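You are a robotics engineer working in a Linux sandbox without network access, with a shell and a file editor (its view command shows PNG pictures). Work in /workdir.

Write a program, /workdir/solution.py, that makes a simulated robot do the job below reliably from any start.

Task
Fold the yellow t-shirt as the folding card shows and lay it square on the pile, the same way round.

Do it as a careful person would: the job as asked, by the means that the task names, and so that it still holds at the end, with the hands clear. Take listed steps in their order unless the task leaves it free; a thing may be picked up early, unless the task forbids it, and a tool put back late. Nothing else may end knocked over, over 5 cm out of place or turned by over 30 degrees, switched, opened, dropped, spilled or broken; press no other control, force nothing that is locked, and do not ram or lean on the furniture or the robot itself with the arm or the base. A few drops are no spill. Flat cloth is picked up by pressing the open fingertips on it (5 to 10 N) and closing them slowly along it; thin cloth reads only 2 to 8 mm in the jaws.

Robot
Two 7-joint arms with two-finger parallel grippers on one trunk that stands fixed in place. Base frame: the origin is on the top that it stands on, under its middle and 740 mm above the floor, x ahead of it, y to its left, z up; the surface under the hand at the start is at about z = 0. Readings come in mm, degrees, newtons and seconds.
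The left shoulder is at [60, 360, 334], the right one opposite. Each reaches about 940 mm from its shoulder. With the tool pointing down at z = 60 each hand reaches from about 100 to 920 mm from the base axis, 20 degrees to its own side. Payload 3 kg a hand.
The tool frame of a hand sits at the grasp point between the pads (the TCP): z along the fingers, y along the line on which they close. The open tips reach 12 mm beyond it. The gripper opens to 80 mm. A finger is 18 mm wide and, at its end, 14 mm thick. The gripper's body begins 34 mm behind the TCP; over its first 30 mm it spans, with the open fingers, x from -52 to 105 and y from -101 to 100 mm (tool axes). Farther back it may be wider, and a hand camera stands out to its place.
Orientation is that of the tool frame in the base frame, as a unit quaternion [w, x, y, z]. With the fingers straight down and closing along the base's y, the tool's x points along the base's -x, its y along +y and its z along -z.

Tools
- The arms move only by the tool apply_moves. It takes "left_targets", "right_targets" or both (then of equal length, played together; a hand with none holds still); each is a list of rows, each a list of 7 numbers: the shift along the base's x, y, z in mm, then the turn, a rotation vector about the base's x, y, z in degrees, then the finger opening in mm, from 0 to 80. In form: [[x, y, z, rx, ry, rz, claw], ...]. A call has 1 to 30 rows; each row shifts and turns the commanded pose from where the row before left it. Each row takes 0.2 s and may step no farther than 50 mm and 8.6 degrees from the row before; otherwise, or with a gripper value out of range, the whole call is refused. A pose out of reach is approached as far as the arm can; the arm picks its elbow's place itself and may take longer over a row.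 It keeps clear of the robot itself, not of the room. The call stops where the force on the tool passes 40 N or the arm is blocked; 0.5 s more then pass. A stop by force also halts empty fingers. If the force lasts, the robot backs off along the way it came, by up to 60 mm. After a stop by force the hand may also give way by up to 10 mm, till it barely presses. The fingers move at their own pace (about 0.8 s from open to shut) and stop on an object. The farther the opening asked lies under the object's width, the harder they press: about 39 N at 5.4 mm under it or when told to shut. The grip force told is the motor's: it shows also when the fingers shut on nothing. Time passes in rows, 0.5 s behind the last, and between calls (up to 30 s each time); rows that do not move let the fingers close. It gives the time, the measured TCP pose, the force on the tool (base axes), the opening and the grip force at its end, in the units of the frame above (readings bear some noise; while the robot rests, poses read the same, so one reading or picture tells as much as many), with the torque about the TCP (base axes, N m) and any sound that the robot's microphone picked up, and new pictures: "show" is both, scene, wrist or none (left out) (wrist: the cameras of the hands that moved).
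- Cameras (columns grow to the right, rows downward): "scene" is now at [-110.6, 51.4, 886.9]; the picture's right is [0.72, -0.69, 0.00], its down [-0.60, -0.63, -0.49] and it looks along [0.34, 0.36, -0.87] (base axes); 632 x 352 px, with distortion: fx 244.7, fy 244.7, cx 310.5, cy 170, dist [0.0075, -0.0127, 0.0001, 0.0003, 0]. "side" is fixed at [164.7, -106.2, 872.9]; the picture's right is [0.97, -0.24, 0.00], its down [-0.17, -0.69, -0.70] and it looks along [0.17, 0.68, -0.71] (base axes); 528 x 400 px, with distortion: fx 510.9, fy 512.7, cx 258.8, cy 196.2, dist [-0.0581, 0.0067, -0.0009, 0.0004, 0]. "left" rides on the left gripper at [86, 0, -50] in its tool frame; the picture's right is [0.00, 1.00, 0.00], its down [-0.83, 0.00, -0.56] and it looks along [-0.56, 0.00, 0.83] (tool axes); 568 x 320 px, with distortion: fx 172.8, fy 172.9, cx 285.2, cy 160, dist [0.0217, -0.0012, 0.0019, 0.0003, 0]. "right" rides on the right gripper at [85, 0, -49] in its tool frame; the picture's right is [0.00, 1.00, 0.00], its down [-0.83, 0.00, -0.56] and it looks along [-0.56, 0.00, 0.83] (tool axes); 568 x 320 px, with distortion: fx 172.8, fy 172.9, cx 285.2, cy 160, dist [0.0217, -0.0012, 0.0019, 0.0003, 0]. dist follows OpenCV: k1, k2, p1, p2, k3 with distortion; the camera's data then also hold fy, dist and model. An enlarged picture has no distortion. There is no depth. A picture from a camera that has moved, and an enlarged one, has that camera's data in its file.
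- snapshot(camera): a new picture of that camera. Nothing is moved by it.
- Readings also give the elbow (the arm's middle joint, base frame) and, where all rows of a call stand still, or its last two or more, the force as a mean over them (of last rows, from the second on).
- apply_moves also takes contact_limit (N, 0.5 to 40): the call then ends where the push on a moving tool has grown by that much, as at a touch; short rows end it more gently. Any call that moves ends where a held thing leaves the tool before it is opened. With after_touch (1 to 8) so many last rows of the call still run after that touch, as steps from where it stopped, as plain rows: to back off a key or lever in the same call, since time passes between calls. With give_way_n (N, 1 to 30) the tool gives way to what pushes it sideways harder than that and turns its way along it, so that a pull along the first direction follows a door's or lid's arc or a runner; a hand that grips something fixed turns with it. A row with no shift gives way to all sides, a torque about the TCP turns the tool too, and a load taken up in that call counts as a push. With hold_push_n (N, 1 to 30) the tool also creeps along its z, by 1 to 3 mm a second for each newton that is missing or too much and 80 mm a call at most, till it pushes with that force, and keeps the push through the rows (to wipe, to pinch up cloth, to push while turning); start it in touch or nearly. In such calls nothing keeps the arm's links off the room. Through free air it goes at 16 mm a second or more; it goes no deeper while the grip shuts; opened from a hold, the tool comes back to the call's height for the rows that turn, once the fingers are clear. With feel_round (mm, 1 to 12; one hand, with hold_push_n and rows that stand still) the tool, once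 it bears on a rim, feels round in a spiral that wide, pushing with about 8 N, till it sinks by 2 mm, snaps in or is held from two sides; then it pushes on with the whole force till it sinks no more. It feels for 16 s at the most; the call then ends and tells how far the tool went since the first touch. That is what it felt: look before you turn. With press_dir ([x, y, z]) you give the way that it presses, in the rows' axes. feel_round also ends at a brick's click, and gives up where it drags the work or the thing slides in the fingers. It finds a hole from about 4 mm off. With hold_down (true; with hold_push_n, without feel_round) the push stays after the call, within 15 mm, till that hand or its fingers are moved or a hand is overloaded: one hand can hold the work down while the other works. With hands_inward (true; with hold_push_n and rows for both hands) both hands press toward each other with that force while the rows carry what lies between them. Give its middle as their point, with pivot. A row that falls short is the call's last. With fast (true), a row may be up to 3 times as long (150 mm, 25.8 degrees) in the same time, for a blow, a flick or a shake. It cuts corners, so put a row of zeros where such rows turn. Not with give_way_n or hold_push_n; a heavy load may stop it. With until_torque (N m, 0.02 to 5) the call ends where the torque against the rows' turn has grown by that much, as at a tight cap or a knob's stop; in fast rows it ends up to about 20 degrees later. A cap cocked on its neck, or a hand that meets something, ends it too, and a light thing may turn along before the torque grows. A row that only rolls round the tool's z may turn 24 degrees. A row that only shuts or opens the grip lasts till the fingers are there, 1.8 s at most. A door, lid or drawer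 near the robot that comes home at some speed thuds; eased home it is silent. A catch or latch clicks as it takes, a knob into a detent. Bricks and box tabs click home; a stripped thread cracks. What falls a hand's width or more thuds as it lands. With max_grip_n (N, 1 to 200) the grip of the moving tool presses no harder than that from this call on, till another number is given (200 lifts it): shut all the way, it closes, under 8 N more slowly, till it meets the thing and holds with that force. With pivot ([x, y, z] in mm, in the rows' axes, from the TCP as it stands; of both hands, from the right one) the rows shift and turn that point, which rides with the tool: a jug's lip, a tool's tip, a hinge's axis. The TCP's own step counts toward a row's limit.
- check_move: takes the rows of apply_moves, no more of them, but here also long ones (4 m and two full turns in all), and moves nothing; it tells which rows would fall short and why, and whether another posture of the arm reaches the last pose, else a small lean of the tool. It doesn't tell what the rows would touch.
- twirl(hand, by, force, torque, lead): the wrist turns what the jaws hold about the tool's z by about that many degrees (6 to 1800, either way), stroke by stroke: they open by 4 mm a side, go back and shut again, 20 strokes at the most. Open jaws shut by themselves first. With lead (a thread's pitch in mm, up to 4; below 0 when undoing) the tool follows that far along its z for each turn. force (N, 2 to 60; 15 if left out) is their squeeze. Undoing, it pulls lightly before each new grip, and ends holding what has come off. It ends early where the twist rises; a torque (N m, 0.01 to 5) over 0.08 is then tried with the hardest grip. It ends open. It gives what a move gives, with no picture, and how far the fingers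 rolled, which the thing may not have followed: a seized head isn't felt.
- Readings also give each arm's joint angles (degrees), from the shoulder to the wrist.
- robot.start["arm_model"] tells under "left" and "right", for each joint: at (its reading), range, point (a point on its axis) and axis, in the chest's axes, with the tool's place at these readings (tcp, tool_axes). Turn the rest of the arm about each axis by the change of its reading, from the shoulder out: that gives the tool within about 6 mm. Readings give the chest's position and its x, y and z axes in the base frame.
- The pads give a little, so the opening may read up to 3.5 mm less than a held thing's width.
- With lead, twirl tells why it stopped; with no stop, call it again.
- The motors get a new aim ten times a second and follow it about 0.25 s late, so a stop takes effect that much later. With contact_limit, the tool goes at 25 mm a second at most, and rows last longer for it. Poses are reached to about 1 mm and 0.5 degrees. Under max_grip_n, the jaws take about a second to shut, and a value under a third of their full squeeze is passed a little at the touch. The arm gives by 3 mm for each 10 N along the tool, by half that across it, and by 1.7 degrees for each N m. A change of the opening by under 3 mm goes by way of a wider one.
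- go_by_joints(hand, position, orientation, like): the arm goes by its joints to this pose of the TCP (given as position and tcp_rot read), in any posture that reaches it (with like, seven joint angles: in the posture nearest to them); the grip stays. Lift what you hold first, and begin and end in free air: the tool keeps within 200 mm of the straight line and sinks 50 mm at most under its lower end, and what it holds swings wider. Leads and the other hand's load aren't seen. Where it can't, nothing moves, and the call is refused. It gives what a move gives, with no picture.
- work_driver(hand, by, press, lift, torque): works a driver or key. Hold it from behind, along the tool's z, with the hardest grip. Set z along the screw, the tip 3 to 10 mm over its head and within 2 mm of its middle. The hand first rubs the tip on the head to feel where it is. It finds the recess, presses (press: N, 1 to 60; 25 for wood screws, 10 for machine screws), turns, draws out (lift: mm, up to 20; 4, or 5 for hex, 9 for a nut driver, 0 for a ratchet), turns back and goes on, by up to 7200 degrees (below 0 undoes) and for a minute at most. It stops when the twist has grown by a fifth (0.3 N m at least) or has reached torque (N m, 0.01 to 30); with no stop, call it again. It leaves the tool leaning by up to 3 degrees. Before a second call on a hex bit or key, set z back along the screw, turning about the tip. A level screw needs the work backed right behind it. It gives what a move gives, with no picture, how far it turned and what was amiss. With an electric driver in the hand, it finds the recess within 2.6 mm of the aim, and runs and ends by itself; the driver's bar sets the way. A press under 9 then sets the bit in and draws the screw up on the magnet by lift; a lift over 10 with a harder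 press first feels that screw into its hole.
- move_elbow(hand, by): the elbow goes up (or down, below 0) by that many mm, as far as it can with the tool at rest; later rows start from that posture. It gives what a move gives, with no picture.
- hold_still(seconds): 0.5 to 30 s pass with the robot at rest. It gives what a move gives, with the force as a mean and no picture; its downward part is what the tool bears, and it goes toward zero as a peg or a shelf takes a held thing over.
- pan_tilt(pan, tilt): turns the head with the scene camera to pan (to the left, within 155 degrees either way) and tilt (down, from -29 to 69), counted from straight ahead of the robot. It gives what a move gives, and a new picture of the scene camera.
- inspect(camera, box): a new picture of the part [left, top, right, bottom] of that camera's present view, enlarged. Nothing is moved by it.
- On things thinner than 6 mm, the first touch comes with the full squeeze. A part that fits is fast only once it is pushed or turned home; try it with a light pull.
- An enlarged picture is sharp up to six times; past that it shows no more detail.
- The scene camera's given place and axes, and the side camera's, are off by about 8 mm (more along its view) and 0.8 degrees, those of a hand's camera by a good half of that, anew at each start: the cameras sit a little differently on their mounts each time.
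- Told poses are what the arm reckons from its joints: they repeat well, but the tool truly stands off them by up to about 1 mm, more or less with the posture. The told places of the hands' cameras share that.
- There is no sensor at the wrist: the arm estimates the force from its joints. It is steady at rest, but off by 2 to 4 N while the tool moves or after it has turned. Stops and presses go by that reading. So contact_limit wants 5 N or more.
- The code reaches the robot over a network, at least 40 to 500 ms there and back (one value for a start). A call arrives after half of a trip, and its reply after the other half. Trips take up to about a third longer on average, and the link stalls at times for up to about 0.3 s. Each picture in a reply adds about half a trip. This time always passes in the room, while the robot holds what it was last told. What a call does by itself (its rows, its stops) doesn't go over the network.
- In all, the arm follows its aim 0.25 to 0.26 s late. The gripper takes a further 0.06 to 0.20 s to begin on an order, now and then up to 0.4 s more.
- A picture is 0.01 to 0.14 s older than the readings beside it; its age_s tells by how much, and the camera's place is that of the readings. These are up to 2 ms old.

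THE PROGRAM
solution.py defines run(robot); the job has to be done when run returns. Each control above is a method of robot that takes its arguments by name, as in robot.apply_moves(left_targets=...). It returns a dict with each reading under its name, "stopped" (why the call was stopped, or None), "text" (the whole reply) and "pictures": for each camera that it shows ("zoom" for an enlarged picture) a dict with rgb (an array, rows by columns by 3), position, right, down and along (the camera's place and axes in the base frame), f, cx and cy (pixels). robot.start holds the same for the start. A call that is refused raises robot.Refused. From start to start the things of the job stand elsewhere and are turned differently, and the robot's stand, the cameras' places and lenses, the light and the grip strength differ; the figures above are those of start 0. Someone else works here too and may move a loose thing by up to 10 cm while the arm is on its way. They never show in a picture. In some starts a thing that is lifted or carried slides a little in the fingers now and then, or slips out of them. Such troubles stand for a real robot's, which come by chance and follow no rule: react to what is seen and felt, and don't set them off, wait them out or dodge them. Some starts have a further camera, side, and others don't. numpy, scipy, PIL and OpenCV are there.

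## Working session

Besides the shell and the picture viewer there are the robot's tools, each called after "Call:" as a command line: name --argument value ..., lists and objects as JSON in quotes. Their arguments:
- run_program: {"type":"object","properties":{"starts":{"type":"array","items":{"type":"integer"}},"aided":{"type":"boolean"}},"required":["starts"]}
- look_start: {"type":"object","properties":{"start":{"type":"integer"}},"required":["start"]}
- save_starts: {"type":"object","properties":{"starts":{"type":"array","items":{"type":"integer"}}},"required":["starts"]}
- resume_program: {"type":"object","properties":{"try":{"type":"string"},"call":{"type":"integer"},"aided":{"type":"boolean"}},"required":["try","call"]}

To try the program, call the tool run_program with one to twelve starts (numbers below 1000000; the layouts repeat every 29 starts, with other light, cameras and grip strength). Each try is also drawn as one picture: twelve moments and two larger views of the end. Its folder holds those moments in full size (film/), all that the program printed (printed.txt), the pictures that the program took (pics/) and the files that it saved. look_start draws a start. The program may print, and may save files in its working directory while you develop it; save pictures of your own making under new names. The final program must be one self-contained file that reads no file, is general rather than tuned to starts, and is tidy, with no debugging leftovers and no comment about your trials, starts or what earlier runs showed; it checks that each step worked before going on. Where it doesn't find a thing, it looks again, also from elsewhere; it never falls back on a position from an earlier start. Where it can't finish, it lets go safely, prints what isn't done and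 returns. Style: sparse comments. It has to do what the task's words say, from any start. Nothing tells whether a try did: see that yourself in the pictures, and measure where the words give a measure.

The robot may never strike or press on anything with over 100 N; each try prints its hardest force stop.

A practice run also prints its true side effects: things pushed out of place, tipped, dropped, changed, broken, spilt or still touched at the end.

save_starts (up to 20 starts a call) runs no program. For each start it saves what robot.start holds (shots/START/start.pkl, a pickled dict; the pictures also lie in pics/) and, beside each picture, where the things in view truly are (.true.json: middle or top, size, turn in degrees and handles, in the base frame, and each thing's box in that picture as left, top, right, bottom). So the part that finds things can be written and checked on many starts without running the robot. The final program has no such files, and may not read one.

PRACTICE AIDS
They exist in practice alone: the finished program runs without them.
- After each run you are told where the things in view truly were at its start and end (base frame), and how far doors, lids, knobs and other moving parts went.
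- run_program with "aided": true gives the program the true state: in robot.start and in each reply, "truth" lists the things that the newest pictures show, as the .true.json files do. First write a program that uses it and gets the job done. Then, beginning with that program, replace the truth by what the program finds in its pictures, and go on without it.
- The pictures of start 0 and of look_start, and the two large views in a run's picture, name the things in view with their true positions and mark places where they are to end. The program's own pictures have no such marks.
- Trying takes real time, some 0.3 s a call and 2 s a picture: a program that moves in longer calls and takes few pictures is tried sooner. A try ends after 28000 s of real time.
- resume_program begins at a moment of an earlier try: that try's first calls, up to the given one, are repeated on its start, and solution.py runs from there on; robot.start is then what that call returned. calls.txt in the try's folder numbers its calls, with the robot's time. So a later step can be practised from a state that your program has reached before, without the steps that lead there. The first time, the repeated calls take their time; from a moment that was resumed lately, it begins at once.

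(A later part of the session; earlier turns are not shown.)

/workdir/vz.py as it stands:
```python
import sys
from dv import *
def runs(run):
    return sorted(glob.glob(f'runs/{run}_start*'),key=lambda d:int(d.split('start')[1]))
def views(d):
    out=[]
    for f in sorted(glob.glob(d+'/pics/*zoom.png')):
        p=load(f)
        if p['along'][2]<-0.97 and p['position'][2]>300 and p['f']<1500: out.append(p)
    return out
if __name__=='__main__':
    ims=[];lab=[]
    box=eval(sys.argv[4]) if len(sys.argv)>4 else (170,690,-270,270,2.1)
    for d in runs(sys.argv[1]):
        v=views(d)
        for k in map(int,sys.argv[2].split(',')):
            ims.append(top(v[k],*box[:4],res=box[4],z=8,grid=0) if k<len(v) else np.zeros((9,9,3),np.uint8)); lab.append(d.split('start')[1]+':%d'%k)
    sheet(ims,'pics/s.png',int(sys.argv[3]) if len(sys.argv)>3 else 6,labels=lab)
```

```bash
cd /workdir; ls; ls runs | tail -30; cat lib0.py lib1.py lib2.py
```

```text
dv.py
e1.py
e10.py
e11.py
e12.py
e13.py
e14.py
e2.py
e3.py
e4.py
e5.py
e6.py
e7.py
e8.py
e9.py
ids.py
lay.py
lg.sh
lib0.py
lib1.py
lib2.py
lib3.py
lib4.py
mkids.py
pics
runs
sh.py
shots
solution.py
st.py
start0
summ.py
vv.py
vz.py
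018_start273
018_start302
018_start331
018_start41
018_start70
018_start99
019_start12
019_start128
019_start157
019_start186
019_start215
019_start244
019_start273
019_start302
019_start331
019_start41
019_start70
019_start99
020_start12
020_start128
020_start157
020_start186
020_start215
020_start244
020_start273
020_start302
020_start331
020_start41
020_start70
020_start99
import time
import numpy as np
from scipy.spatial.transform import Rotation as Rot

DOWN = np.diag([-1.0, 1.0, -1.0])

def note(*a):
    with open('log.txt', 'a') as f:
        print(*a, file=f)

def rv(v):
    return Rot.from_rotvec(np.asarray(v, float), degrees=True).as_matrix()

def down(yaw=0.0, lean=(0, 0, 0)):
    return rv(lean) @ rv([0, 0, yaw]) @ DOWN

class Bot:
    def __init__(self, robot):
        self.r = robot
        self.s = robot.start
        self.gap = {h: (80.0 if self.s[h + '_finger_gap'] > 70 else 0.0 if self.s[h+'_grasp_force']>5 else self.s[h + '_finger_gap']) for h in ('left', 'right')}
        self.t0 = time.time()

    def pose(self, h):
        w, x, y, z = self.s[h + '_tcp_rot']
        return np.array(self.s[h + '_position'], float), Rot.from_quat([x, y, z, w]).as_matrix()

    def log(self, tag, h):
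        s = self.s
        note(f"{tag}: t={s['clock']} wall={time.time()-self.t0:.0f} p={s[h+'_position']} F={s[h+'_contact_force']} gap={s[h+'_finger_gap']} g={s[h+'_grasp_force']} stop={str(s['stopped'])[:90]}")

    def play(self, rows, **kw):
        n = max(len(v) for v in rows.values())
        for i in range(0, n, 30):
            self.s = self.r.apply_moves(**{h + '_targets': v[i:i + 30] for h, v in rows.items()}, **kw)
            if self.s['stopped'] or 'short' in self.s['text']:
                note('   !!', self.s['clock'], [l[:260] for l in self.s['text'].split('\n') if 'short' in l or 'stopped' in l], self.s['left_elbow'], self.s['right_elbow'])
                break
        return self.s

    def path(self, h, pts, step=45.0, turn=8.0, gap=None, **kw):
        p, R = self.pose(h)
        if gap is not None:
            self.gap[h] = gap
        rows = []
        for q, Q in pts:
            q = np.asarray(q, float)
            Q = R if Q is None else Q
            w = Rot.from_matrix(Q @ R.T).as_rotvec(degrees=True)
            n = int(max(1, np.ceil(np.linalg.norm(q - p) / step), np.ceil(np.linalg.norm(w) / turn)))
            rows += [[*map(float, (q - p) / n), *map(float, w / n), self.gap[h]]] * n
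            p, R = q, Q
        return self.play({h: rows}, **kw)

    def go(self, h, q, Q=None, **kw):
        return self.path(h, [(q, Q)], **kw)

    def grip(self, h, gaps, **kw):
        self.gap[h] = gaps[-1]
        return self.play({h: [[0, 0, 0, 0, 0, 0, float(g)] for g in gaps]}, **kw)

    def look(self, cam, P, half=100):
        p = self.s['pictures'].get(cam) if cam in ('left', 'right') else self.r.start['pictures'].get(cam)
        if p is None:
            p = self.r.snapshot(camera=cam)['pictures'][cam]
        q = np.asarray(P, float) - p['position']
        z = q @ p['along']
        u, v = p['cx'] + p['f'] * (q @ p['right']) / z, p['cy'] + p['f'] * (q @ p['down']) / z
        H, W = p['rgb'].shape[:2]
        a = half * p['f'] / z
        box = [max(0, u - a * 1.3), max(0, v - a), min(W, u + a * 1.3), min(H, v + a)]
        r = self.r.inspect(camera=cam, box=[int(b) for b in box])
        for t in r.get('truth', []) or []:
            if 'yellow' in t['name']:
                note('   truth', {k: v for k, v in t.items() if k not in ('name', 'box')})
        return r

    def both(self, segs, step=30.0, turn=8.0, **kw):
        """segs: list of {hand: (p, R or None)}"""
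        hands = list(segs[0])
        cur = {h: self.pose(h) for h in hands}
        rows = {h: [] for h in hands}
        for seg in segs:
            d = {}
            for h in hands:
                p, R = cur[h]
                q, Q = seg[h]
                q = np.asarray(q, float)
                Q = R if Q is None else Q
                d[h] = (q - p, Rot.from_matrix(Q @ R.T).as_rotvec(degrees=True))
                cur[h] = (q, Q)
            n = int(max(1, *[np.ceil(np.linalg.norm(v[0]) / step) for v in d.values()], *[np.ceil(np.linalg.norm(v[1]) / turn) for v in d.values()]))
            for h in hands:
                rows[h] += [[*map(float, d[h][0] / n), *map(float, d[h][1] / n), float(self.gap[h])]] * n
        return self.play(rows, **kw)

    def grips(self, hands, gaps, **kw):
        for h in hands:
            self.gap[h] = gaps[-1]
        return self.play({h: [[0, 0, 0, 0, 0, 0, float(g)] for g in gaps] for h in hands}, **kw)

def un(v):
    v = np.asarray(v, float); return v / np.linalg.norm(v)
def P3(p, z):
    return np.array([p[0], p[1], z], float)
def yaw_for(n, near):
    y = np.degrees(np.arctan2(n[1], n[0])) - 90
    return y + 180 * np.round((near - y) / 180)
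H = ('left', 'right'); S = {'left': 1, 'right': -1}
PARK = {'left': [380, 420, 380], 'right': [380, -360, 380]}

def truth(b, name='yellow'):
    for t in b.s.get('truth', []):
        if name in t['name']:
            return t


def park(b, lift=130):
    p = {h: b.pose(h)[0] for h in H}
    b.both([{h: (P3(p[h], max(p[h][2], lift)), None) for h in H}, {h: (P3(p[h] * .5 + np.array(PARK[h]) * .5, 330), None) for h in H}, {h: (PARK[h], down(0)) for h in H}], step=45)
    if b.s['stopped']: b.log('PARK', 'left')

def view(b, tag, y=0, x=500):
    park(b)
    b.go('left', [x, y, 400], down(0, [0, 25, 0]), gap=80, show='wrist')
    t = truth(b); note(tag, b.s['clock'], {k: t[k] for k in ('own_corners', 'neck', 'top_z', 'lies_open')})
    b.r.inspect(camera='left', box=[150, 15, 420, 240])
    b.go('left', PARK['left'], down(0))
    return t

def jaw(b, hs):
    for h in hs:
        b.r.inspect(camera=h, box=[205, 165, 365, 275])

def pinch(b, G, gap=30, out=4, style=0):
    C = {h: np.array(e[:2]) + np.array(n) * (out - gap / 2) for h, (e, n, y) in G.items()}
    for h in G: b.gap[h] = gap
    b.both([{h: (P3(C[h], 260), down(G[h][2])) for h in G}, {h: (P3(C[h], 60), None) for h in G}, {h: (P3(C[h], 19), None) for h in G}], step=45)
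    if b.s['stopped']: [b.log('near', h) for h in G]
    b.grips(list(G), [gap] * 3, hold_push_n=7)
    t0 = b.s['clock']
    k = 1 if style in (1, 3) else 3
    rows = {h: [[*(-np.array(G[h][1]) * gap / 2 / k), 0, 0, 0, 0, gap * (1 - (i + 1) / k)] for i in range(k)] + [[0] * 7] * 2 for h in G}
    for h in G: b.gap[h] = 0
    kw = dict(hold_push_n=7) if style < 2 else {}
    if style == 4: kw = dict(hold_push_n=7, max_grip_n=40)
    b.play(rows, **kw)
    note('shut', style, round(b.s['clock'] - t0, 1), [(b.s[h + '_finger_gap'], b.s[h + '_grasp_force'], b.s[h + '_position'][2]) for h in G], b.s['stopped'])
    if min(b.s[h + '_grasp_force'] for h in G) < 25:
        b.grips(list(G), [0, 0], max_grip_n=60)
        note('  again', round(b.s['clock'] - t0, 1), [(b.s[h + '_finger_gap'], b.s[h + '_grasp_force']) for h in G])
    return {h: b.pose(h)[0][:2] for h in G}

def mirror(p, o, n):
    return p - 2 * ((p - o) @ n) * n

def flip(b, c, lane=0):
    O = np.array([205., -16]); a = np.radians(4.1)
    U = np.array([np.cos(a), np.sin(a)]); V = np.array([-np.sin(a), np.cos(a)])
    v = c['gv']; ut = np.interp(v, [66, 140, 252], [440, 411, 346])
    G = {}
    for h in H:
        n = U * np.cos(np.radians(30)) + S[h] * V * np.sin(np.radians(30))
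        G[h] = (O + ut * U + S[h] * v * V, n, yaw_for(n, -60 * S[h]))
    A = pinch(b, G, out=30 - c['deep'], style=c['style'])
    half = np.linalg.norm(A['left'] - A['right']) / 2
    R2 = {h: down(-90 * S[h]) for h in H}
    s = c['slack']; d = ut - 376
    P = lambda x, z, sl, RR=None: {h: ([x, lane + S[h] * (half - sl / 2), z], RR[h] if RR else None) for h in H}
    b.both([{h: (P3(A[h] - S[h] * V * s / 2, 45), None) for h in H}, P(560, 100, s), P(580, 250, s, R2), P(650, 410 + d, s), P(680, 410 + d, s)], step=30)
    b.both([P(675, 375 + d, s), P(560, 280, s), P(420, 150, s), P(340, 70, s), P(305 - d, 45, s * c['keep']), P(290 - d, 28, s * c['keep'])], step=25)
    if b.s['stopped']: [b.log('laid', h) for h in H]
    b.grips(H, [36, 36])
    return view(b, 'flipped')

ST = [12, 41, 70, 99, 128, 157, 186, 215, 244, 273, 302, 331]
def dirv(deg):
    return np.array([np.cos(np.radians(deg)), np.sin(np.radians(deg))])

def view2(b, tag, y=0, x=500, side=True):
    park(b)
    b.go('left', [x, y, 400], down(0, [0, 25, 0]), gap=80)
    r = b.r.inspect(camera='left', box=[170, 25, 400, 225])
    b.s['truth'] = r.get('truth'); t = truth(b)
    if t: note(tag, b.s['clock'], {k: t[k] for k in ('own_corners', 'neck', 'top_z')})
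    b.go('left', PARK['left'], down(0))
    return t

def pinch2(b, G):
    """G: hand -> dict(e, n, yaw, depth, gap)"""
    C = {h: g['e'] + g['n'] * (g['gap'] / 2 - g['depth']) for h, g in G.items()}
    for h in G: b.gap[h] = G[h]['gap']
    b.both([{h: (P3(C[h], 260), down(G[h]['yaw'])) for h in G}, {h: (P3(C[h], 60), None) for h in G}, {h: (P3(C[h], G[h].get('z', 19)), None) for h in G}], step=45)
    if b.s['stopped']: [b.log('near', h) for h in G]
    b.play({h: [[0] * 6 + [G[h]['gap']]] * 3 for h in G}, hold_push_n=7)
    k = 3
    rows = {h: [[*(-g['n'] * g['gap'] / 2 / k * g.get('slide', 1)), 0, 0, 0, 0, g['gap'] * (1 - (i + 1) / k)] for i in range(k)] + [[0] * 7] * 2 for h, g in G.items()}
    for h in G: b.gap[h] = 0
    b.play(rows, hold_push_n=7)
    note('  shut', [(b.s[h + '_finger_gap'], b.s[h + '_grasp_force'], b.s[h + '_position'][2]) for h in G], b.s['stopped'])
    return {h: b.pose(h)[0][:2] for h in G}

def fold2(b, A, B, c):
    """c: hand -> dict(z, lean, dyaw), plus c['rel']"""
    D = {h: un(B[h] - A[h]) for h in A}; R0 = {h: b.pose(h)[1] for h in A}
    segs = []
    for s in (0.1, 0.25, 0.4, 0.5, 0.6, 0.75, 0.88, 1.0):
        seg = {}
        for h in A:
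            L = np.linalg.norm(B[h] - A[h]); f = np.clip((s - .15) / .6, 0, 1)
            z = 18 + (c[h]['z'] - 18) * s + c.get('k', .9) * L * min(s, 1 - s)
            seg[h] = (P3(A[h] + (B[h] - A[h]) * s, z), rv(np.array([-D[h][1], D[h][0], 0]) * c[h]['lean'] * f) @ rv([0, 0, c[h]['dyaw'] * f]) @ R0[h])
        segs.append(seg)
    b.both(segs, step=25)
    if b.s['stopped']: [b.log('folded', h) for h in A]
    rel = c['rel']
    row = lambda h, d, dz, g: [*(D[h] * d), dz, 0, 0, 0, g]
    if rel == 'wide':
        b.play({h: [row(h, 8, 0, g) for g in (16, 32, 48, 64, 80)] for h in A})
    elif rel == 'plain':
        b.play({h: [row(h, 0, 0, 70)] * 2 for h in A})
    elif rel == 'wipe':
        b.play({h: [row(h, 8, 0, g) for g in (16, 32, 48, 64, 80)] + [row(h, 10, 0, 80)] * 4 for h in A})
    elif rel == 'fwd':
        b.play({h: [row(h, 3, 0, 10)] + [row(h, 30, 6, 80)] * 3 for h in A})
    elif rel == 'up':
        b.play({h: [row(h, 0, 0, 14)] * 2 + [row(h, 30, 15, 14)] * 2 for h in A})
    for h in A: b.gap[h] = 80 if rel != 'up' else 14
    b.both([{h: (b.pose(h)[0] + [*(D[h] * 20), 50], None) for h in A}], step=25)

O = np.array([205., -16]); U = dirv(4.1); V0 = dirv(94.1)
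def W(u, v): return O + u * U + v * V0
def N(a): return np.cos(np.radians(a)) * U + np.sin(np.radians(a)) * V0

def firm(b, G):
    for k in range(3):
        A = pinch2(b, G)
        if all(b.s[h + '_finger_gap'] > 1.2 for h in G): return A
        b.grips(list(G), [40, 40])
        b.both([{h: (P3(A[h], 80), None) for h in G}])
        for h in G: G[h]['depth'] += 4; G[h]['gap'] += 4
    return A

def peek(b, tag, h='left'):
    p = b.pose(h)[0]
    b.path(h, [(P3(p, max(p[2], 150)), None), ([500, 0 if h == 'left' else -30, 400], down(0, [0, 25, 0]))], gap=80)
    r = b.r.inspect(camera=h, box=[170, 25, 400, 225])
    b.s['truth'] = r.get('truth'); t = truth(b)
    if t: note(tag, b.s['clock'], {k: t[k] for k in ('own_corners', 'neck', 'top_z')})
    return t
```

```bash
cd /workdir; cat lib3.py lib4.py ids.py; cat e8.py; cat e13.py
```

```text
BASE = {'left': np.array([60., 360]), 'right': np.array([60., -360])}
PARK = {'left': [470, 300, 380], 'right': [470, -320, 380]}
def quat(R):
    x, y, z, w = Rot.from_matrix(R).as_quat(); return [float(w), float(x), float(y), float(z)]
def jump(b, h, p, yaw=0, lean=(0, 0, 0)):
    d = np.array(p[:2]) - BASE[h]; az = np.degrees(np.arctan2(d[1], d[0]))
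    like = [-az * S[h], 0, 0, 120, 0, 60, (yaw - az) * S[h]]
    try:
        b.s = b.r.go_by_joints(hand=h, position=[float(v) for v in p], orientation=quat(down(yaw, lean)), like=[float(v) for v in like])
        if b.s['stopped']: note('   !!jump', h, b.s['stopped'][:100], b.s[h + '_elbow'])
    except b.r.Refused as e:
        note('   !!refused', h, str(e)[:150]); b.go(h, p, down(yaw, lean))

def park(b, hands=H):
    hs = [h for h in hands if np.linalg.norm(b.pose(h)[0] - PARK[h]) > 20]
    if not hs: return
    up = {}
    for h in hs:
        p, R = b.pose(h); d = p[:2] - BASE[h]; r = np.linalg.norm(d)
        q = BASE[h] + d / r * np.clip(r, 340, 600) + [0, 25 * S[h]]
        up[h] = (P3(q, max(p[2], 200)), None)
    b.both([{h: (P3(b.pose(h)[0], max(b.pose(h)[0][2], 110)), None) for h in hs}, up], step=45)
    for h in hs: jump(b, h, PARK[h])

def peek(b, tag, h='left', y=0, x=500):
    p = b.pose(h)[0]
    if p[2] < 150: b.path(h, [(P3(p, 110), None), (P3(p * .7 + np.array([x, y, 0]) * .3, 200), None)])
    jump(b, h, [x, y, 400], 0, [0, 25, 0])
    b.grip(h, [80])
    r = b.r.inspect(camera=h, box=[170, 25, 400, 225])
    b.s['truth'] = r.get('truth'); t = truth(b)
    if t: note(tag, b.s['clock'], {k: t[k] for k in ('own_corners', 'neck', 'top_z')})
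    return t

def pinch2(b, G):
    C = {h: g['e'] + g['n'] * (g['gap'] / 2 - g['depth']) for h, g in G.items()}
    R = {h: rv(np.array([-g['n'][1], g['n'][0], 0]) * g.get('lean', 0)) @ down(g['yaw']) for h, g in G.items()}
    for h in G: b.gap[h] = G[h]['gap']
    z = {h: G[h].get('z', 19) for h in G}
    segs = [{h: (P3(C[h], z[h] + 45), R[h]) for h in G}, {h: (P3(C[h], z[h]), None) for h in G}]
    if max(np.linalg.norm(b.pose(h)[0][:2] - C[h]) for h in G) > 60:
        out = {h: BASE[h] + un(C[h] - BASE[h]) * max(np.linalg.norm(C[h] - BASE[h]), 380) for h in G}
        if len(G) == 2: out = {h: out[h] + [0, 30 * S[h]] for h in G}
        segs.insert(0, {h: (P3(out[h], z[h] + 190), R[h]) for h in G})
    b.both(segs, step=45)
    b.play({h: [[0] * 6 + [G[h]['gap']]] * 3 for h in G}, hold_push_n=7)
    k = 3
    rows = {h: [[*(-g['n'] * g['gap'] / 2 / k * g.get('slide', 1)), 0, 0, 0, 0, g['gap'] * (1 - (i + 1) / k)] for i in range(k)] + [[0] * 7] * 2 for h, g in G.items()}
    for h in G: b.gap[h] = 0
    b.play(rows, hold_push_n=7)
    note('  shut', [(b.s[h + '_finger_gap'], b.s[h + '_grasp_force'], b.s[h + '_position'][2]) for h in G])
    return {h: b.pose(h)[0][:2] for h in G}

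def sides(b):
    for side in H:
        V = V0 * S[side]; s = S[side]
        G = {side: dict(e=W(346, 252 * s), n=V, yaw=yaw_for(V, 0), depth=36, gap=40)}
        A = firm(b, G)
        B = {h: mirror(A[h], O + 92 * V, V) for h in A}
        fold2(b, A, B, {side: dict(z=55, lean=40, dyaw=0), 'rel': 'plain', 'k': .7})
        t = peek(b, side + ' sleeve', side)
        k = np.array(t['own_corners'][0 if side == 'left' else 1][:2])
        n = N(120 * s); dyaw = -40 * s
        G = {side: dict(e=k + U * 3, n=n, yaw=yaw_for(n, -dyaw / 2), depth=36, gap=40)}
        A = firm(b, G)
        goal = mirror(W(0, 166 * s) + A[side] - k, O + 94 * V, V)
        fold2(b, A, {side: goal}, {side: dict(z=45, lean=32, dyaw=dyaw), 'rel': 'plain', 'k': .6})
        t = peek(b, side + ' hem', side)
        park(b, [side])
    return t

def outline(b, h='right'):
    """yellow pixels of the last zoom on the plane z"""
    p = b.r.inspect(camera=h, box=[170, 25, 400, 225])['pictures']['zoom']
    im = p['rgb'].astype(float); m = (im[..., 0] > 1.7 * im[..., 2] + 10) & (im[..., 1] > .55 * im[..., 0]) & (im[..., 0] > 50)
    import cv2
    n, lab, st, _ = cv2.connectedComponentsWithStats(m.astype(np.uint8)); m = lab == 1 + np.argmax(st[1:, 4])
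    v, u = np.nonzero(m)
    d = np.outer((u - p['cx']) / p['f'], p['right']) + np.outer((v - p['cy']) / p['f'], p['down']) + p['along']
    return (p['position'] + d * ((10 - p['position'][2]) / d[:, 2:3]))[:, :2]

PARK = {'left': [450, 340, 380], 'right': [450, -340, 380]}
def cross(a, b): return a[0] * b[1] - a[1] * b[0]

def outline(b, h, z):
    p = b.r.inspect(camera=h, box=[170, 25, 400, 245])['pictures']['zoom']
    im = p['rgb'].astype(float); m = (im[..., 0] > 1.7 * im[..., 2] + 10) & (im[..., 1] > .55 * im[..., 0]) & (im[..., 0] > 50)
    import cv2
    n, lab, st, _ = cv2.connectedComponentsWithStats(m.astype(np.uint8)); m = lab == 1 + np.argmax(st[1:, 4])
    v, u = np.nonzero(m)
    d = np.outer((u - p['cx']) / p['f'], p['right']) + np.outer((v - p['cy']) / p['f'], p['down']) + p['along']
    return (p['position'] + d * ((z - p['position'][2]) / d[:, 2:3]))[:, :2]

def see(b, tag, x, y, z, h='left'):
    p = b.pose(h)[0]
    if p[2] < 150: b.path(h, [(P3(p, 110), None), (P3(p * .7 + np.array([x, y, 0]) * .3, 200), None)])
    jump(b, h, [x, y, 400], 0, [0, 25, 0])
    if b.gap[h] < 80: b.grip(h, [80])
    r = b.r.inspect(camera=h, box=[280, 100, 290, 110])
    b.s['truth'] = r.get('truth'); t = truth(b)
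    if t: note(tag, b.s['clock'], [list(map(int, c)) for c in t['own_corners']], t['neck'], t['top_z'])
    return t, outline(b, h, z)

def box(P, U, V):
    u = P @ U; v = P @ V
    r = *np.percentile(u, [.5, 99.5]), *np.percentile(v, [.5, 99.5])
    note('  box', round(r[1] - r[0]), round(r[3] - r[2]), np.round((r[0] + r[1]) / 2 * U + (r[2] + r[3]) / 2 * V))
    return r

def arc(b, A, D, pts, rel=70):
    R0 = {h: b.pose(h)[1] for h in A}; ax = np.array([-D[1], D[0], 0])
    b.both([{h: (P3(A[h] + D * s, z), rv(ax * l) @ R0[h]) for h in A} for s, z, l in pts], step=22)
    b.grips(list(A), [rel, rel])
    b.both([{h: (b.pose(h)[0] + [*(D * 25), 45], None) for h in A}], step=25)

def sideflip(b, lane, x0, top, drop, zr=(26, 30)):
    G = {'left': dict(e=W(18, 166), n=V0, yaw=yaw_for(V0, 0), depth=34, gap=38), 'right': dict(e=W(343, 250), n=V0, yaw=yaw_for(V0, 0), depth=36, gap=40)}
    A = firm(b, G)
    v = {h: (A[h] - O) @ V0 for h in H}; u = {h: (A[h] - O) @ U for h in H}
    d = v['right'] - v['left']; du = u['right'] - u['left']; L = np.hypot(d, du) - 2
    def Q(yl, zl, yr, zr, l=0, x=x0):
        dx = min(np.sqrt(L ** 2 - (yl - yr) ** 2 - (zl - zr) ** 2), du)
        return {'left': ([x, lane + yl, zl], down(0, [l, 0, 0])), 'right': ([x + dx, lane + yr, zr], down(0, [l, 0, 0]))}
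    P = lambda y, z, l, x=x0: Q(y, z - d, y, z, l, x)
    b.both([P(150 - lane, 115, 0, 225), P(100 - lane, 300, 10), P(170, top - 15, 25), P(240, top, 30)], step=35)
    b.both([P(240 - drop[0], top - drop[1], 30), P(90, 335, 25), P(-50, 200, 10), Q(-100, 72, -100, 155), Q(-75, 55, -40, 110), Q(-45, zr[0] + 8, 15, zr[1] + 30), Q(-34, zr[0], 44, zr[1])], step=25)
    b.grips(H, [50, 50])
    b.both([{h: (b.pose(h)[0] + [0, 5, 70], None) for h in H}])

IDS = {"[[322.4, 437.9, 331.8], [235.7, 438.0, 382.1], [470.8, 63.8, 339.9]]": 0, "[[403.5, 523.0, 299.3], [315.9, 522.9, 349.0], [493.9, 117.7, 333.2]]": 1, "[[527.2, 263.6, 288.0], [441.4, 263.5, 338.4], [481.7, -270.2, 377.1]]": 2, "[[613.2, 109.5, 294.8], [527.3, 108.9, 345.3], [399.4, -324.6, 390.9]]": 3, "[[555.7, 414.1, 331.3], [471.0, 413.7, 380.3], [561.7, -92.9, 319.1]]": 4, "[[637.9, 212.8, 339.7], [551.0, 213.1, 390.1], [401.7, -178.5, 377.5]]": 5, "[[457.3, 491.9, 249.3], [370.3, 491.8, 299.5], [468.7, -12.8, 333.9]]": 6, "[[429.2, 535.0, 342.3], [343.4, 534.1, 392.6], [515.4, 92.6, 312.5]]": 7, "[[490.6, 172.9, 308.0], [403.9, 172.5, 358.1], [419.7, -196.7, 298.0]]": 8, "[[388.3, 547.7, 273.8], [302.6, 548.5, 324.2], [465.6, 99.1, 391.3]]": 9, "[[623.1, 220.2, 266.6], [537.4, 220.3, 316.9], [392.3, -213.3, 347.3]]": 10, "[[614.2, 288.3, 236.3], [528.0, 287.5, 286.9], [448.3, -239.6, 297.0]]": 11, "[[571.6, 278.2, 341.5], [486.2, 278.1, 391.8], [538.9, -204.9, 338.2]]": 12, "[[550.4, 259.6, 342.0], [464.9, 259.6, 392.3], [480.9, -274.3, 364.6]]": 13, "[[430.9, 471.7, 342.1], [344.5, 472.3, 392.4], [398.4, 30.4, 376.5]]": 14, "[[609.1, 295.8, 302.5], [522.5, 295.5, 352.8], [531.1, -283.6, 386.5]]": 15, "[[520.1, 222.8, 261.2], [433.7, 222.1, 311.6], [409.2, -260.5, 303.6]]": 16, "[[669.8, 51.5, 270.4], [584.3, 51.2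, 320.8], [416.1, -447.3, 315.9]]": 17, "[[408.5, 456.7, 251.3], [322.1, 457.0, 301.6], [452.8, 18.7, 334.1]]": 18, "[[371.8, 467.0, 259.9], [285.8, 466.2, 310.1], [519.3, -21.9, 362.4]]": 19, "[[342.5, 445.4, 306.2], [256.5, 446.3, 356.3], [444.5, -20.6, 376.1]]": 20, "[[467.0, 482.6, 297.6], [380.6, 482.1, 348.1], [397.1, 30.7, 393.2]]": 21, "[[587.5, 286.3, 325.6], [501.1, 285.6, 376.2], [525.8, -230.1, 287.5]]": 22, "[[611.6, 246.0, 327.9], [525.4, 245.7, 378.1], [443.0, -228.4, 326.3]]": 23, "[[620.3, 211.3, 329.6], [533.3, 211.2, 380.0], [457.5, -279.9, 378.9]]": 24, "[[505.6, 404.6, 339.6], [419.8, 404.4, 389.6], [469.2, -77.3, 379.1]]": 25, "[[651.0, 164.4, 316.5], [564.2, 164.7, 366.9], [439.8, -430.7, 329.4]]": 26, "[[449.9, 530.6, 342.3], [363.2, 531.1, 392.3], [431.7, 35.6, 388.6]]": 27, "[[410.3, 449.9, 285.7], [323.8, 450.4, 335.8], [475.2, 59.0, 359.2]]": 28, "[[552.5, 244.3, 313.3], [466.3, 244.0, 363.5], [507.4, -280.5, 370.1]]": 41, "[[636.0, 216.1, 246.1], [549.8, 216.8, 296.4], [466.2, -232.5, 359.3]]": 70, "[[605.7, 203.9, 281.0], [520.1, 204.3, 331.4], [492.4, -233.3, 308.7]]": 99, "[[597.0, 218.1, 274.5], [511.0, 218.0, 324.4], [545.6, -296.9, 333.6]]": 128, "[[496.5, 209.6, 293.9], [410.8, 208.7, 344.2], [563.7, -225.9, 328.9]]": 157, "[[604.7, 237.7, 275.7], [518.7, 237.3, 326.2], [436.7, -213.7, 383.2]]": 186, "[[609.8, 214.0, 260.1], [523.0, 213.9, 310.3], [453.5, -262.6, 360.3]]": 215, "[[533.3, 170.8, 277.8], [446.7, 171.4, 328.0], [426.7, -203.2, 389.4]]": 244, "[[598.3, 322.0, 326.8], [511.5, 322.2, 377.0], [458.1, -266.5, 284.5]]": 273, "[[613.2, 223.2, 263.5], [526.5, 223.2, 313.5], [484.8, -296.3, 307.3]]": 302, "[[565.4, 233.5, 334.5], [479.8, 234.0, 385.0], [532.8, -282.1, 378.4]]": 331}
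def start_id(robot):
    s = robot.start
    return IDS.get(str([s["left_position"], s["pictures"]["left"]["position"].tolist(), s["pictures"]["right"]["position"].tolist()]), -1)

O = np.array([205., -16]); U = dirv(4.1); V0 = dirv(94.1)
def W(u, v): return O + u * U + v * V0
def N(a): return np.cos(np.radians(a)) * U + np.sin(np.radians(a)) * V0

def firm(b, G):
    for k in range(3):
        A = pinch2(b, G)
        if all(b.s[h + '_finger_gap'] > 1.2 for h in G): return A
        b.grips(list(G), [36, 36])
        b.both([{h: (P3(A[h], 80), None) for h in G}])
        for h in G: G[h]['depth'] += 4; G[h]['gap'] += 4
    return A

def hemflip(b, mode, path, lean):
    G = {}
    for h in H:
        if mode == 'hem': G[h] = dict(e=W(0, 150 * S[h]), n=-U, yaw=yaw_for(U, -90 * S[h]), depth=30, gap=34)
        else: G[h] = dict(e=W(16, 166 * S[h]), n=V0 * S[h], yaw=yaw_for(V0, 0), depth=30, gap=34)
    A = firm(b, G)
    half = np.linalg.norm(A['left'] - A['right']) / 2 - 1
    P = lambda x, z, l=0: {h: ([x, S[h] * half, z], down(-90 * S[h] if mode == 'hem' else 0, [0, l, 0])) for h in H}
    pts = {'hang': [P(240, 60), P(300, 250), P(300, 450), P(200, 455), P(210, 410), P(360, 290, lean / 2), P(520, 150, lean), P(620, 60, lean)],
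           'touch': [P(240, 60), P(200, 200), P(190, 380), P(200, 400), P(360, 290, lean / 2), P(520, 150, lean), P(620, 60, lean)],
           'peel': [P(240, 60), P(200, 250), P(200, 300), P(400, 300, lean / 2), P(560, 200, lean), P(620, 60, lean)]}[path]
    b.both(pts[:4], step=35)
    b.r.snapshot(camera='scene')
    b.both(pts[4:], step=25)
    b.grips(H, [60, 60])

def sideflip(b, tilt, fold):
    G = {'left': dict(e=W(16, 166), n=V0, yaw=yaw_for(V0, 0), depth=30, gap=34), 'right': dict(e=W(346, 252), n=V0, yaw=yaw_for(V0, 0), depth=36, gap=40)}
    A = firm(b, G)
    v = {h: (A[h] - O) @ V0 for h in H}; u = {h: (A[h] - O) @ U for h in H}
    def P(y, z, l, t=0):
        d = v['right'] - v['left']; L = np.hypot(d, u['right'] - u['left']) - 2
        dz = min(d * (1 - t), z - 20)
        dx = np.sqrt(L ** 2 - dz ** 2)
        return {'left': ([200, y, z - dz], down(0, [l, 0, 0])), 'right': ([200 + dx, y, z], down(0, [l, 0, 0]))}
    b.both([P(150, 110, 0), P(100, 300, 10, tilt), P(150, 500, 25, tilt), P(215, 500, 30, tilt)], step=35)
    b.r.snapshot(camera='scene')
    b.both([P(210, 455, 30, tilt), P(60, 330, 25, tilt), P(-120, 170, 10, tilt)], step=25)
    d = v['right'] - v['left']; du = u['right'] - u['left']
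    Q = lambda yl, zl, yr, zr, l: {'left': ([200, yl, zl], down(0, [l / 2, 0, 0])), 'right': ([200 + du, yr, zr], down(0, [l, 0, 0]))}
    if fold:
        b.both([Q(-120, 70, -120, 150, 0), Q(-90, 50, -50, 90, 0), Q(-70, 26, 10, 30, 0)], step=25)
    else:
        b.both([Q(-150, 36, -150 - d, 55, 35)], step=25)
    b.grips(H, [60, 60])

def topflip(b, v, yaw, slack):
    ut = np.interp(v, [66, 140, 252], [440, 411, 346])
    G = {h: dict(e=W(ut, v * S[h]), n=N(30 * S[h]), yaw=yaw_for(N(30 * S[h]), -60 * S[h]), depth=28, gap=32) for h in H}
    A = firm(b, G)
    half = np.linalg.norm(A['left'] - A['right']) / 2; d = ut - 376
    P = lambda x, z, sl, y, l=0: {h: ([x, S[h] * (half - sl / 2), z], down(-y * S[h], [0, -l, 0])) for h in H}
    b.both([P(565, 45, 10, 60), P(560, 100, slack, 60), P(580, 250, slack, yaw), P(640, 410 + d, slack, yaw), P(665, 410 + d, slack, yaw)], step=30)
    b.r.snapshot(camera='scene')
    b.both([P(660, 375 + d, slack / 2, yaw), P(560, 280, 6, 120), P(420, 160, 3, 120, 15), P(340, 100, 2, 120, 35), P(290 - d, 65, 2, 120, 45)], step=25)
    b.grips(H, [60, 60])

def run(robot):
    b = Bot(robot)
    i = ST.index(start_id(robot))
    f, a = [(hemflip, ('hem', 'hang', 20)), (hemflip, ('hem', 'touch', 20)), (hemflip, ('side', 'peel', 20)), (hemflip, ('side', 'hang', 20)),
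            (sideflip, (0, 0)), (sideflip, (1, 0)), (sideflip, (.5, 1)),
            (topflip, (175, 120, 4)), (topflip, (175, 120, 120)), (topflip, (175, 60, 120)), (topflip, (200, 130, 160)), (topflip, (155, 120, 30))][i]
    note(f.__name__, a)
    f(b, *a)
    view2(b, 'flipped')

def run(robot):
    b = Bot(robot)
    i = ST.index(start_id(robot)); lane = -50
    c = dict(top=[500, 525, 525][i % 3], drop=[(50, 50), (50, 50), (60, 35)][i % 3], h=[205, 225][i % 2], spin=['low', 'mid', 'twist', 'cont'][i // 3], lift=[150, 115][i % 2])
    note(c)
    park(b)
    sideflip(b, lane, 255, c['top'], c['drop'])
    park(b)
    t, P = see(b, 'flipped', 500, -20, 3); park(b)
    oc = np.array(t['own_corners'])[:, :2]; neck = np.array(t['neck'][:2])
    k = oc[1]; ang = np.degrees(np.arctan2(*(neck - k)[::-1])) + np.degrees(np.arctan2(166, 435))
    U = dirv(ang); V = dirv(ang + 90); O = neck - 435 * U
    Q = P[np.abs((P - O) @ U - 335) < 12]; tip = O + 335 * U + np.percentile((Q - O) @ V, 99.5) * V
    note('  axis', round(ang, 1), O.round(), 'tip v', round((tip - O) @ V))
    A = firm(b, {'left': dict(e=k + U * 18, n=V, yaw=yaw_for(V, 0), depth=34, gap=38), 'right': dict(e=tip, n=V, yaw=yaw_for(V, 0), depth=36, gap=40)})
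    fold2(b, A, {h: mirror(A[h], O + 90 * V, V) for h in A}, {'left': dict(z=45, lean=32, dyaw=0), 'right': dict(z=55, lean=40, dyaw=0), 'rel': 'plain', 'k': .7})
    park(b)
    t, P = see(b, 'strip', 500, -20, 10); park(b)
    neck = np.array(t['neck'][:2])
    u0, u1, v0, v1 = box(P, U, V); vm = (v0 + v1) / 2
    A = firm(b, {h: dict(e=(neck @ U) * U + (vm + S[h] * 76) * V, n=U, yaw=yaw_for(U, -90 * S[h]), depth=36, gap=44) for h in H})
    hh = c['h']
    arc(b, A, -U, [(10, 60, 0), (10, 140, 0), (0, hh, 0), (40, hh, 5), (110, hh - 35, 15), (170, 120, 25), (205, 62, 30)])
    park(b)
    t, P = see(b, 'halved', 560, -20, 20)
    u0, u1, v0, v1 = box(P, U, V); m = (u0 + u1) / 2 * U + (v0 + v1) / 2 * V
    pc = np.array([342., 416]); D = dirv(78); F = dirv(-12); L = c['lift']; end = pc + D * 72
    if c['spin'] == 'twist':
        jump(b, 'left', P3(m, 200), ang - 180)
        b.go('left', P3(m, 45))
        b.grip('left', [80] * 5, hold_push_n=[4, 7, 12][i % 3]); b.log('  pressed', 'left')
        b.play({'left': [[0, 0, 0, 0, 0, 7.5, 80]] * 24}, hold_push_n=[4, 7, 12][i % 3])
        b.go('left', b.pose('left')[0] + [0, 0, 80])
    else:
        e = (u0 + u1) / 2 * U + v0 * V
        jump(b, 'left', P3(e, 200), ang - 180)
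        A = firm(b, {'left': dict(e=e, n=-V, yaw=ang - 180, depth=55, gap=65, lean=8, z=34)})['left']
        r0 = np.linalg.norm(A - m); z = 40 if c['spin'] == 'low' else 65; grow = [0, 40, 80][i % 3]
        b.path('left', [(P3(m + dirv(ang - 90 + a) * r0 + np.array([-.3, 1]) * grow * (a / 180) ** 2 + dirv(ang - 90 + a) * min(a / 3, 15), z), down(ang - 180 + a)) for a in range(0, 181, 15)], step=15)
        if c['spin'] != 'cont':
            b.go('left', P3(b.pose('left')[0], 36))
            b.grip('left', [75, 75])
            b.go('left', b.pose('left')[0] + [0, 0, 80])
    if c['spin'] != 'cont':
        t, P = see(b, 'spun', 560, 0, 20)
        import cv2
        a = cv2.minAreaRect(P.astype(np.float32))[2]; ang = (a + 45) % 90 - 45; U = dirv(ang); V = dirv(ang + 90)
        u0, u1, v0, v1 = box(P, U, V)
        A = firm(b, {'left': dict(e=(u0 + u1) / 2 * U + v1 * V, n=V, yaw=ang, depth=55, gap=65, lean=8, z=34)})['left']
    A = b.pose('left')[0][:2]
    b.path('left', [(P3(A + V * 10, 80), down(ang)), (P3(pc - D * 170 + [20, 0], L), down(15)), (P3(pc - D * 60, L), down(-12))], step=20)
    b.r.snapshot(camera='scene')
    b.path('left', [(P3(end - D * 30, L * .5 + 45), None), (P3(end, 80), None)], step=15)
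    b.grip('left', [80, 80])
    b.go('left', b.pose('left')[0] + [0, 0, 70])
    t, P = see(b, 'placed', 440, 400, 60)
    u0, u1, v0, v1 = box(P, F, D); m = (u0 + u1) / 2 * F + (v0 + v1) / 2 * D
    push = [3, 6, 10][i % 3]
    b.path('left', [(P3(m, 160), down(-12)), (P3(m, 75), None)])
    b.grip('left', [80] * 8, hold_push_n=push); b.log('  pressed', 'left')
    b.play({'left': [[4, 0, 0, 0, 0, 2, 80]] * 5 + [[0] * 6 + [80]]}, hold_push_n=push)
    b.go('left', b.pose('left')[0] + [0, 0, 70])
    t, P = see(b, 'nudged', 440, 400, 60); box(P, F, D)
```

```bash
cd /workdir; cat dv.py vv.py lg.sh; cat e14.py
```

```text
import json, glob, numpy as np, cv2
from PIL import Image
def load(f):
    d=json.load(open(f[:-4]+'.json')); d={k:(np.array(v,float) if isinstance(v,list) else v) for k,v in d.items()}
    d['rgb']=np.array(Image.open(f).convert('RGB')); return d
def project(p,P):
    q=np.asarray(P,float)-p['position']
    z=q@p['along']; z=np.where(z>1,z,np.nan); x=q@p['right']/z; y=q@p['down']/z
    if 'dist' in p:
        k1,k2,p1,p2,k3=p['dist']; r2=x*x+y*y; r2=np.where(r2<5,r2,np.nan); s=1+k1*r2+k2*r2**2+k3*r2**3
        x,y=x*s+2*p1*x*y+p2*(r2+2*x*x), y*s+p1*(r2+2*y*y)+2*p2*x*y
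    return np.stack([p['cx']+p['f']*x,p['cy']+p.get('fy',p['f'])*y],-1)
def top(p,x0,x1,y0,y1,z=2,res=1.0,grid=50):
    xs=np.arange(x1,x0,-res); ys=np.arange(y1,y0,-res)
    X,Y=np.meshgrid(xs,ys,indexing='ij')
    uv=np.nan_to_num(project(p,np.stack([X,Y,np.full_like(X,z)],-1)),nan=-10).astype(np.float32)
    im=cv2.remap(p['rgb'],uv[...,0],uv[...,1],cv2.INTER_CUBIC)
    if grid:
        for x in range(int(np.ceil(x0/grid))*grid,int(x1),grid):
            for y in range(int(np.ceil(y0/grid))*grid,int(y1),grid):
                cv2.circle(im,(int((y1-y)/res),int((x1-x)/res)),1,(0,255,255),-1)
            if x%100==0: cv2.putText(im,str(x),(0,int((x1-x)/res)+4),0,0.35,(255,255,255))
        for y in range(int(np.ceil(y0/100))*100,int(y1),100): cv2.putText(im,str(y),(int((y1-y)/res)-10,10),0,0.35,(255,255,255))
    return im
def sheet(ims,out,cols=3,w=None,labels=None):
    if w: ims=[cv2.resize(i,(w,int(i.shape[0]*w/i.shape[1])),interpolation=cv2.INTER_AREA) for i in ims]
    H=max(i.shape[0] for i in ims); W=max(i.shape[1] for i in ims); rows=-(-len(ims)//cols)
    S=np.zeros((H*rows,W*min(cols,len(ims)),3),np.uint8)
    for k,i in enumerate(ims):
        i=np.ascontiguousarray(i).copy()
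        if labels: cv2.putText(i,str(labels[k]),(4,i.shape[0]-6),0,0.45,(0,255,0),1)
        S[k//cols*H:k//cols*H+i.shape[0],k%cols*W:k%cols*W+i.shape[1]]=i
    Image.fromarray(S).save(out)
import sys
from vz import *
# usage: vv.py RUN 'k:cx,cy,half,z;...' cols px
ims=[];lab=[]
for d in runs(sys.argv[1]):
    v=views(d)
    for spec in sys.argv[2].split(';'):
        k,r=spec.split(':'); k=int(k); cx,cy,hf,z=map(float,r.split(','))
        ims.append(top(v[k],cx-hf,cx+hf,cy-hf,cy+hf,res=2*hf/int(sys.argv[4]),z=z,grid=0) if -len(v)<=k<len(v) else np.zeros((9,9,3),np.uint8)); lab.append(d.split('start')[1]+':%d'%k)
sheet(ims,'pics/s.png',int(sys.argv[3]),labels=lab)
for d in $(ls -d runs/$1_start* | sort -V); do echo "== ${d#*start}"; cut -c1-${2:-260} $d/log.txt; tail -n 3 $d/printed.txt | cut -c1-300; done

STY = {'A': dict(k=3, slide=1, f=7, out=4, lean=0), 'B': dict(k=9, slide=1, f=7, out=4, lean=0), 'C': dict(k=9, slide=0, f=7, out=4, lean=0),
       'D': dict(k=3, slide=1, f=12, out=4, lean=0), 'E': dict(k=9, slide=0, f=7, out=-8, lean=0), 'F': dict(k=3, slide=1, f=7, out=4, lean=6)}
def one(b, h, e, n, name, depth, yaw0=0):
    s = STY[name]; gap = depth + s['out']
    C = e + n * (gap / 2 - depth); R = rv(np.array([-n[1], n[0], 0]) * s['lean']) @ down(yaw_for(n, yaw0))
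    b.gap[h] = gap
    b.path(h, [(P3(C, 64), R), (P3(C, 19), None)])
    b.grip(h, [gap] * 3, hold_push_n=s['f'])
    z0 = b.pose(h)[0][2]; f0 = b.s[h + '_contact_force'][2]; t0 = b.s['clock']
    k = s['k']
    b.play({h: [[*(-n * gap / 2 / k * s['slide']), 0, 0, 0, 0, gap * (1 - (i + 1) / k)] for i in range(k)] + [[0] * 7] * 2}, hold_push_n=s['f'])
    b.gap[h] = 0; t1 = b.s['clock']; g1 = b.s[h + '_finger_gap']
    p = b.pose(h)[0]
    b.play({h: [[0, 0, 10, 0, 0, 0, 0]] + [[0] * 7]})
    note('P', name, depth, h, g1, b.s[h + '_finger_gap'], b.s[h + '_grasp_force'], z0, f0, round(t1 - t0, 1))
    b.play({h: [[*(n * 8), 0, 0, 0, 0, 30], [*(n * 8), 0, 0, 0, 0, 40], [0, 0, 40, 0, 0, 0, 40]]})

def run(robot):
    global O, U, V0
    b = Bot(robot)
    i = ST.index(start_id(robot))
    park(b)
    names = list(STY); j = i
    jump(b, 'left', P3(W(18, 150), 200))
    one(b, 'left', W(18, 166), V0, names[i % 6], 34)
    park(b)
    for h, sg in (('right', 1), ('left', -1)):
        jump(b, h, P3(W(140, 150 * sg), 200))
        for u, v, a in ([(85, 166, 90), (155, 166, 90), (225, 166, 90), (343, 250, 90)] if sg > 0 else [(18, 166, 90), (85, 166, 90), (155, 166, 90), (225, 166, 90)]) + [(424, 103, 21), (0, 60, 180)]:
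            r = b.r.inspect(camera=h, box=[0, 0, 568, 320]); b.s['truth'] = r.get('truth'); t = truth(b)
            if t: d = np.array(t['centre'][:2]) - [436, 0]
            else: d = np.zeros(2)
            j += 1
            one(b, h, W(u, v * sg) + d, N(a * sg), names[j % 6], 30, 0 if a == 90 else -90 * S[h] * -1)
        park(b)
    see(b, 'end', 500, 0, 3)
```

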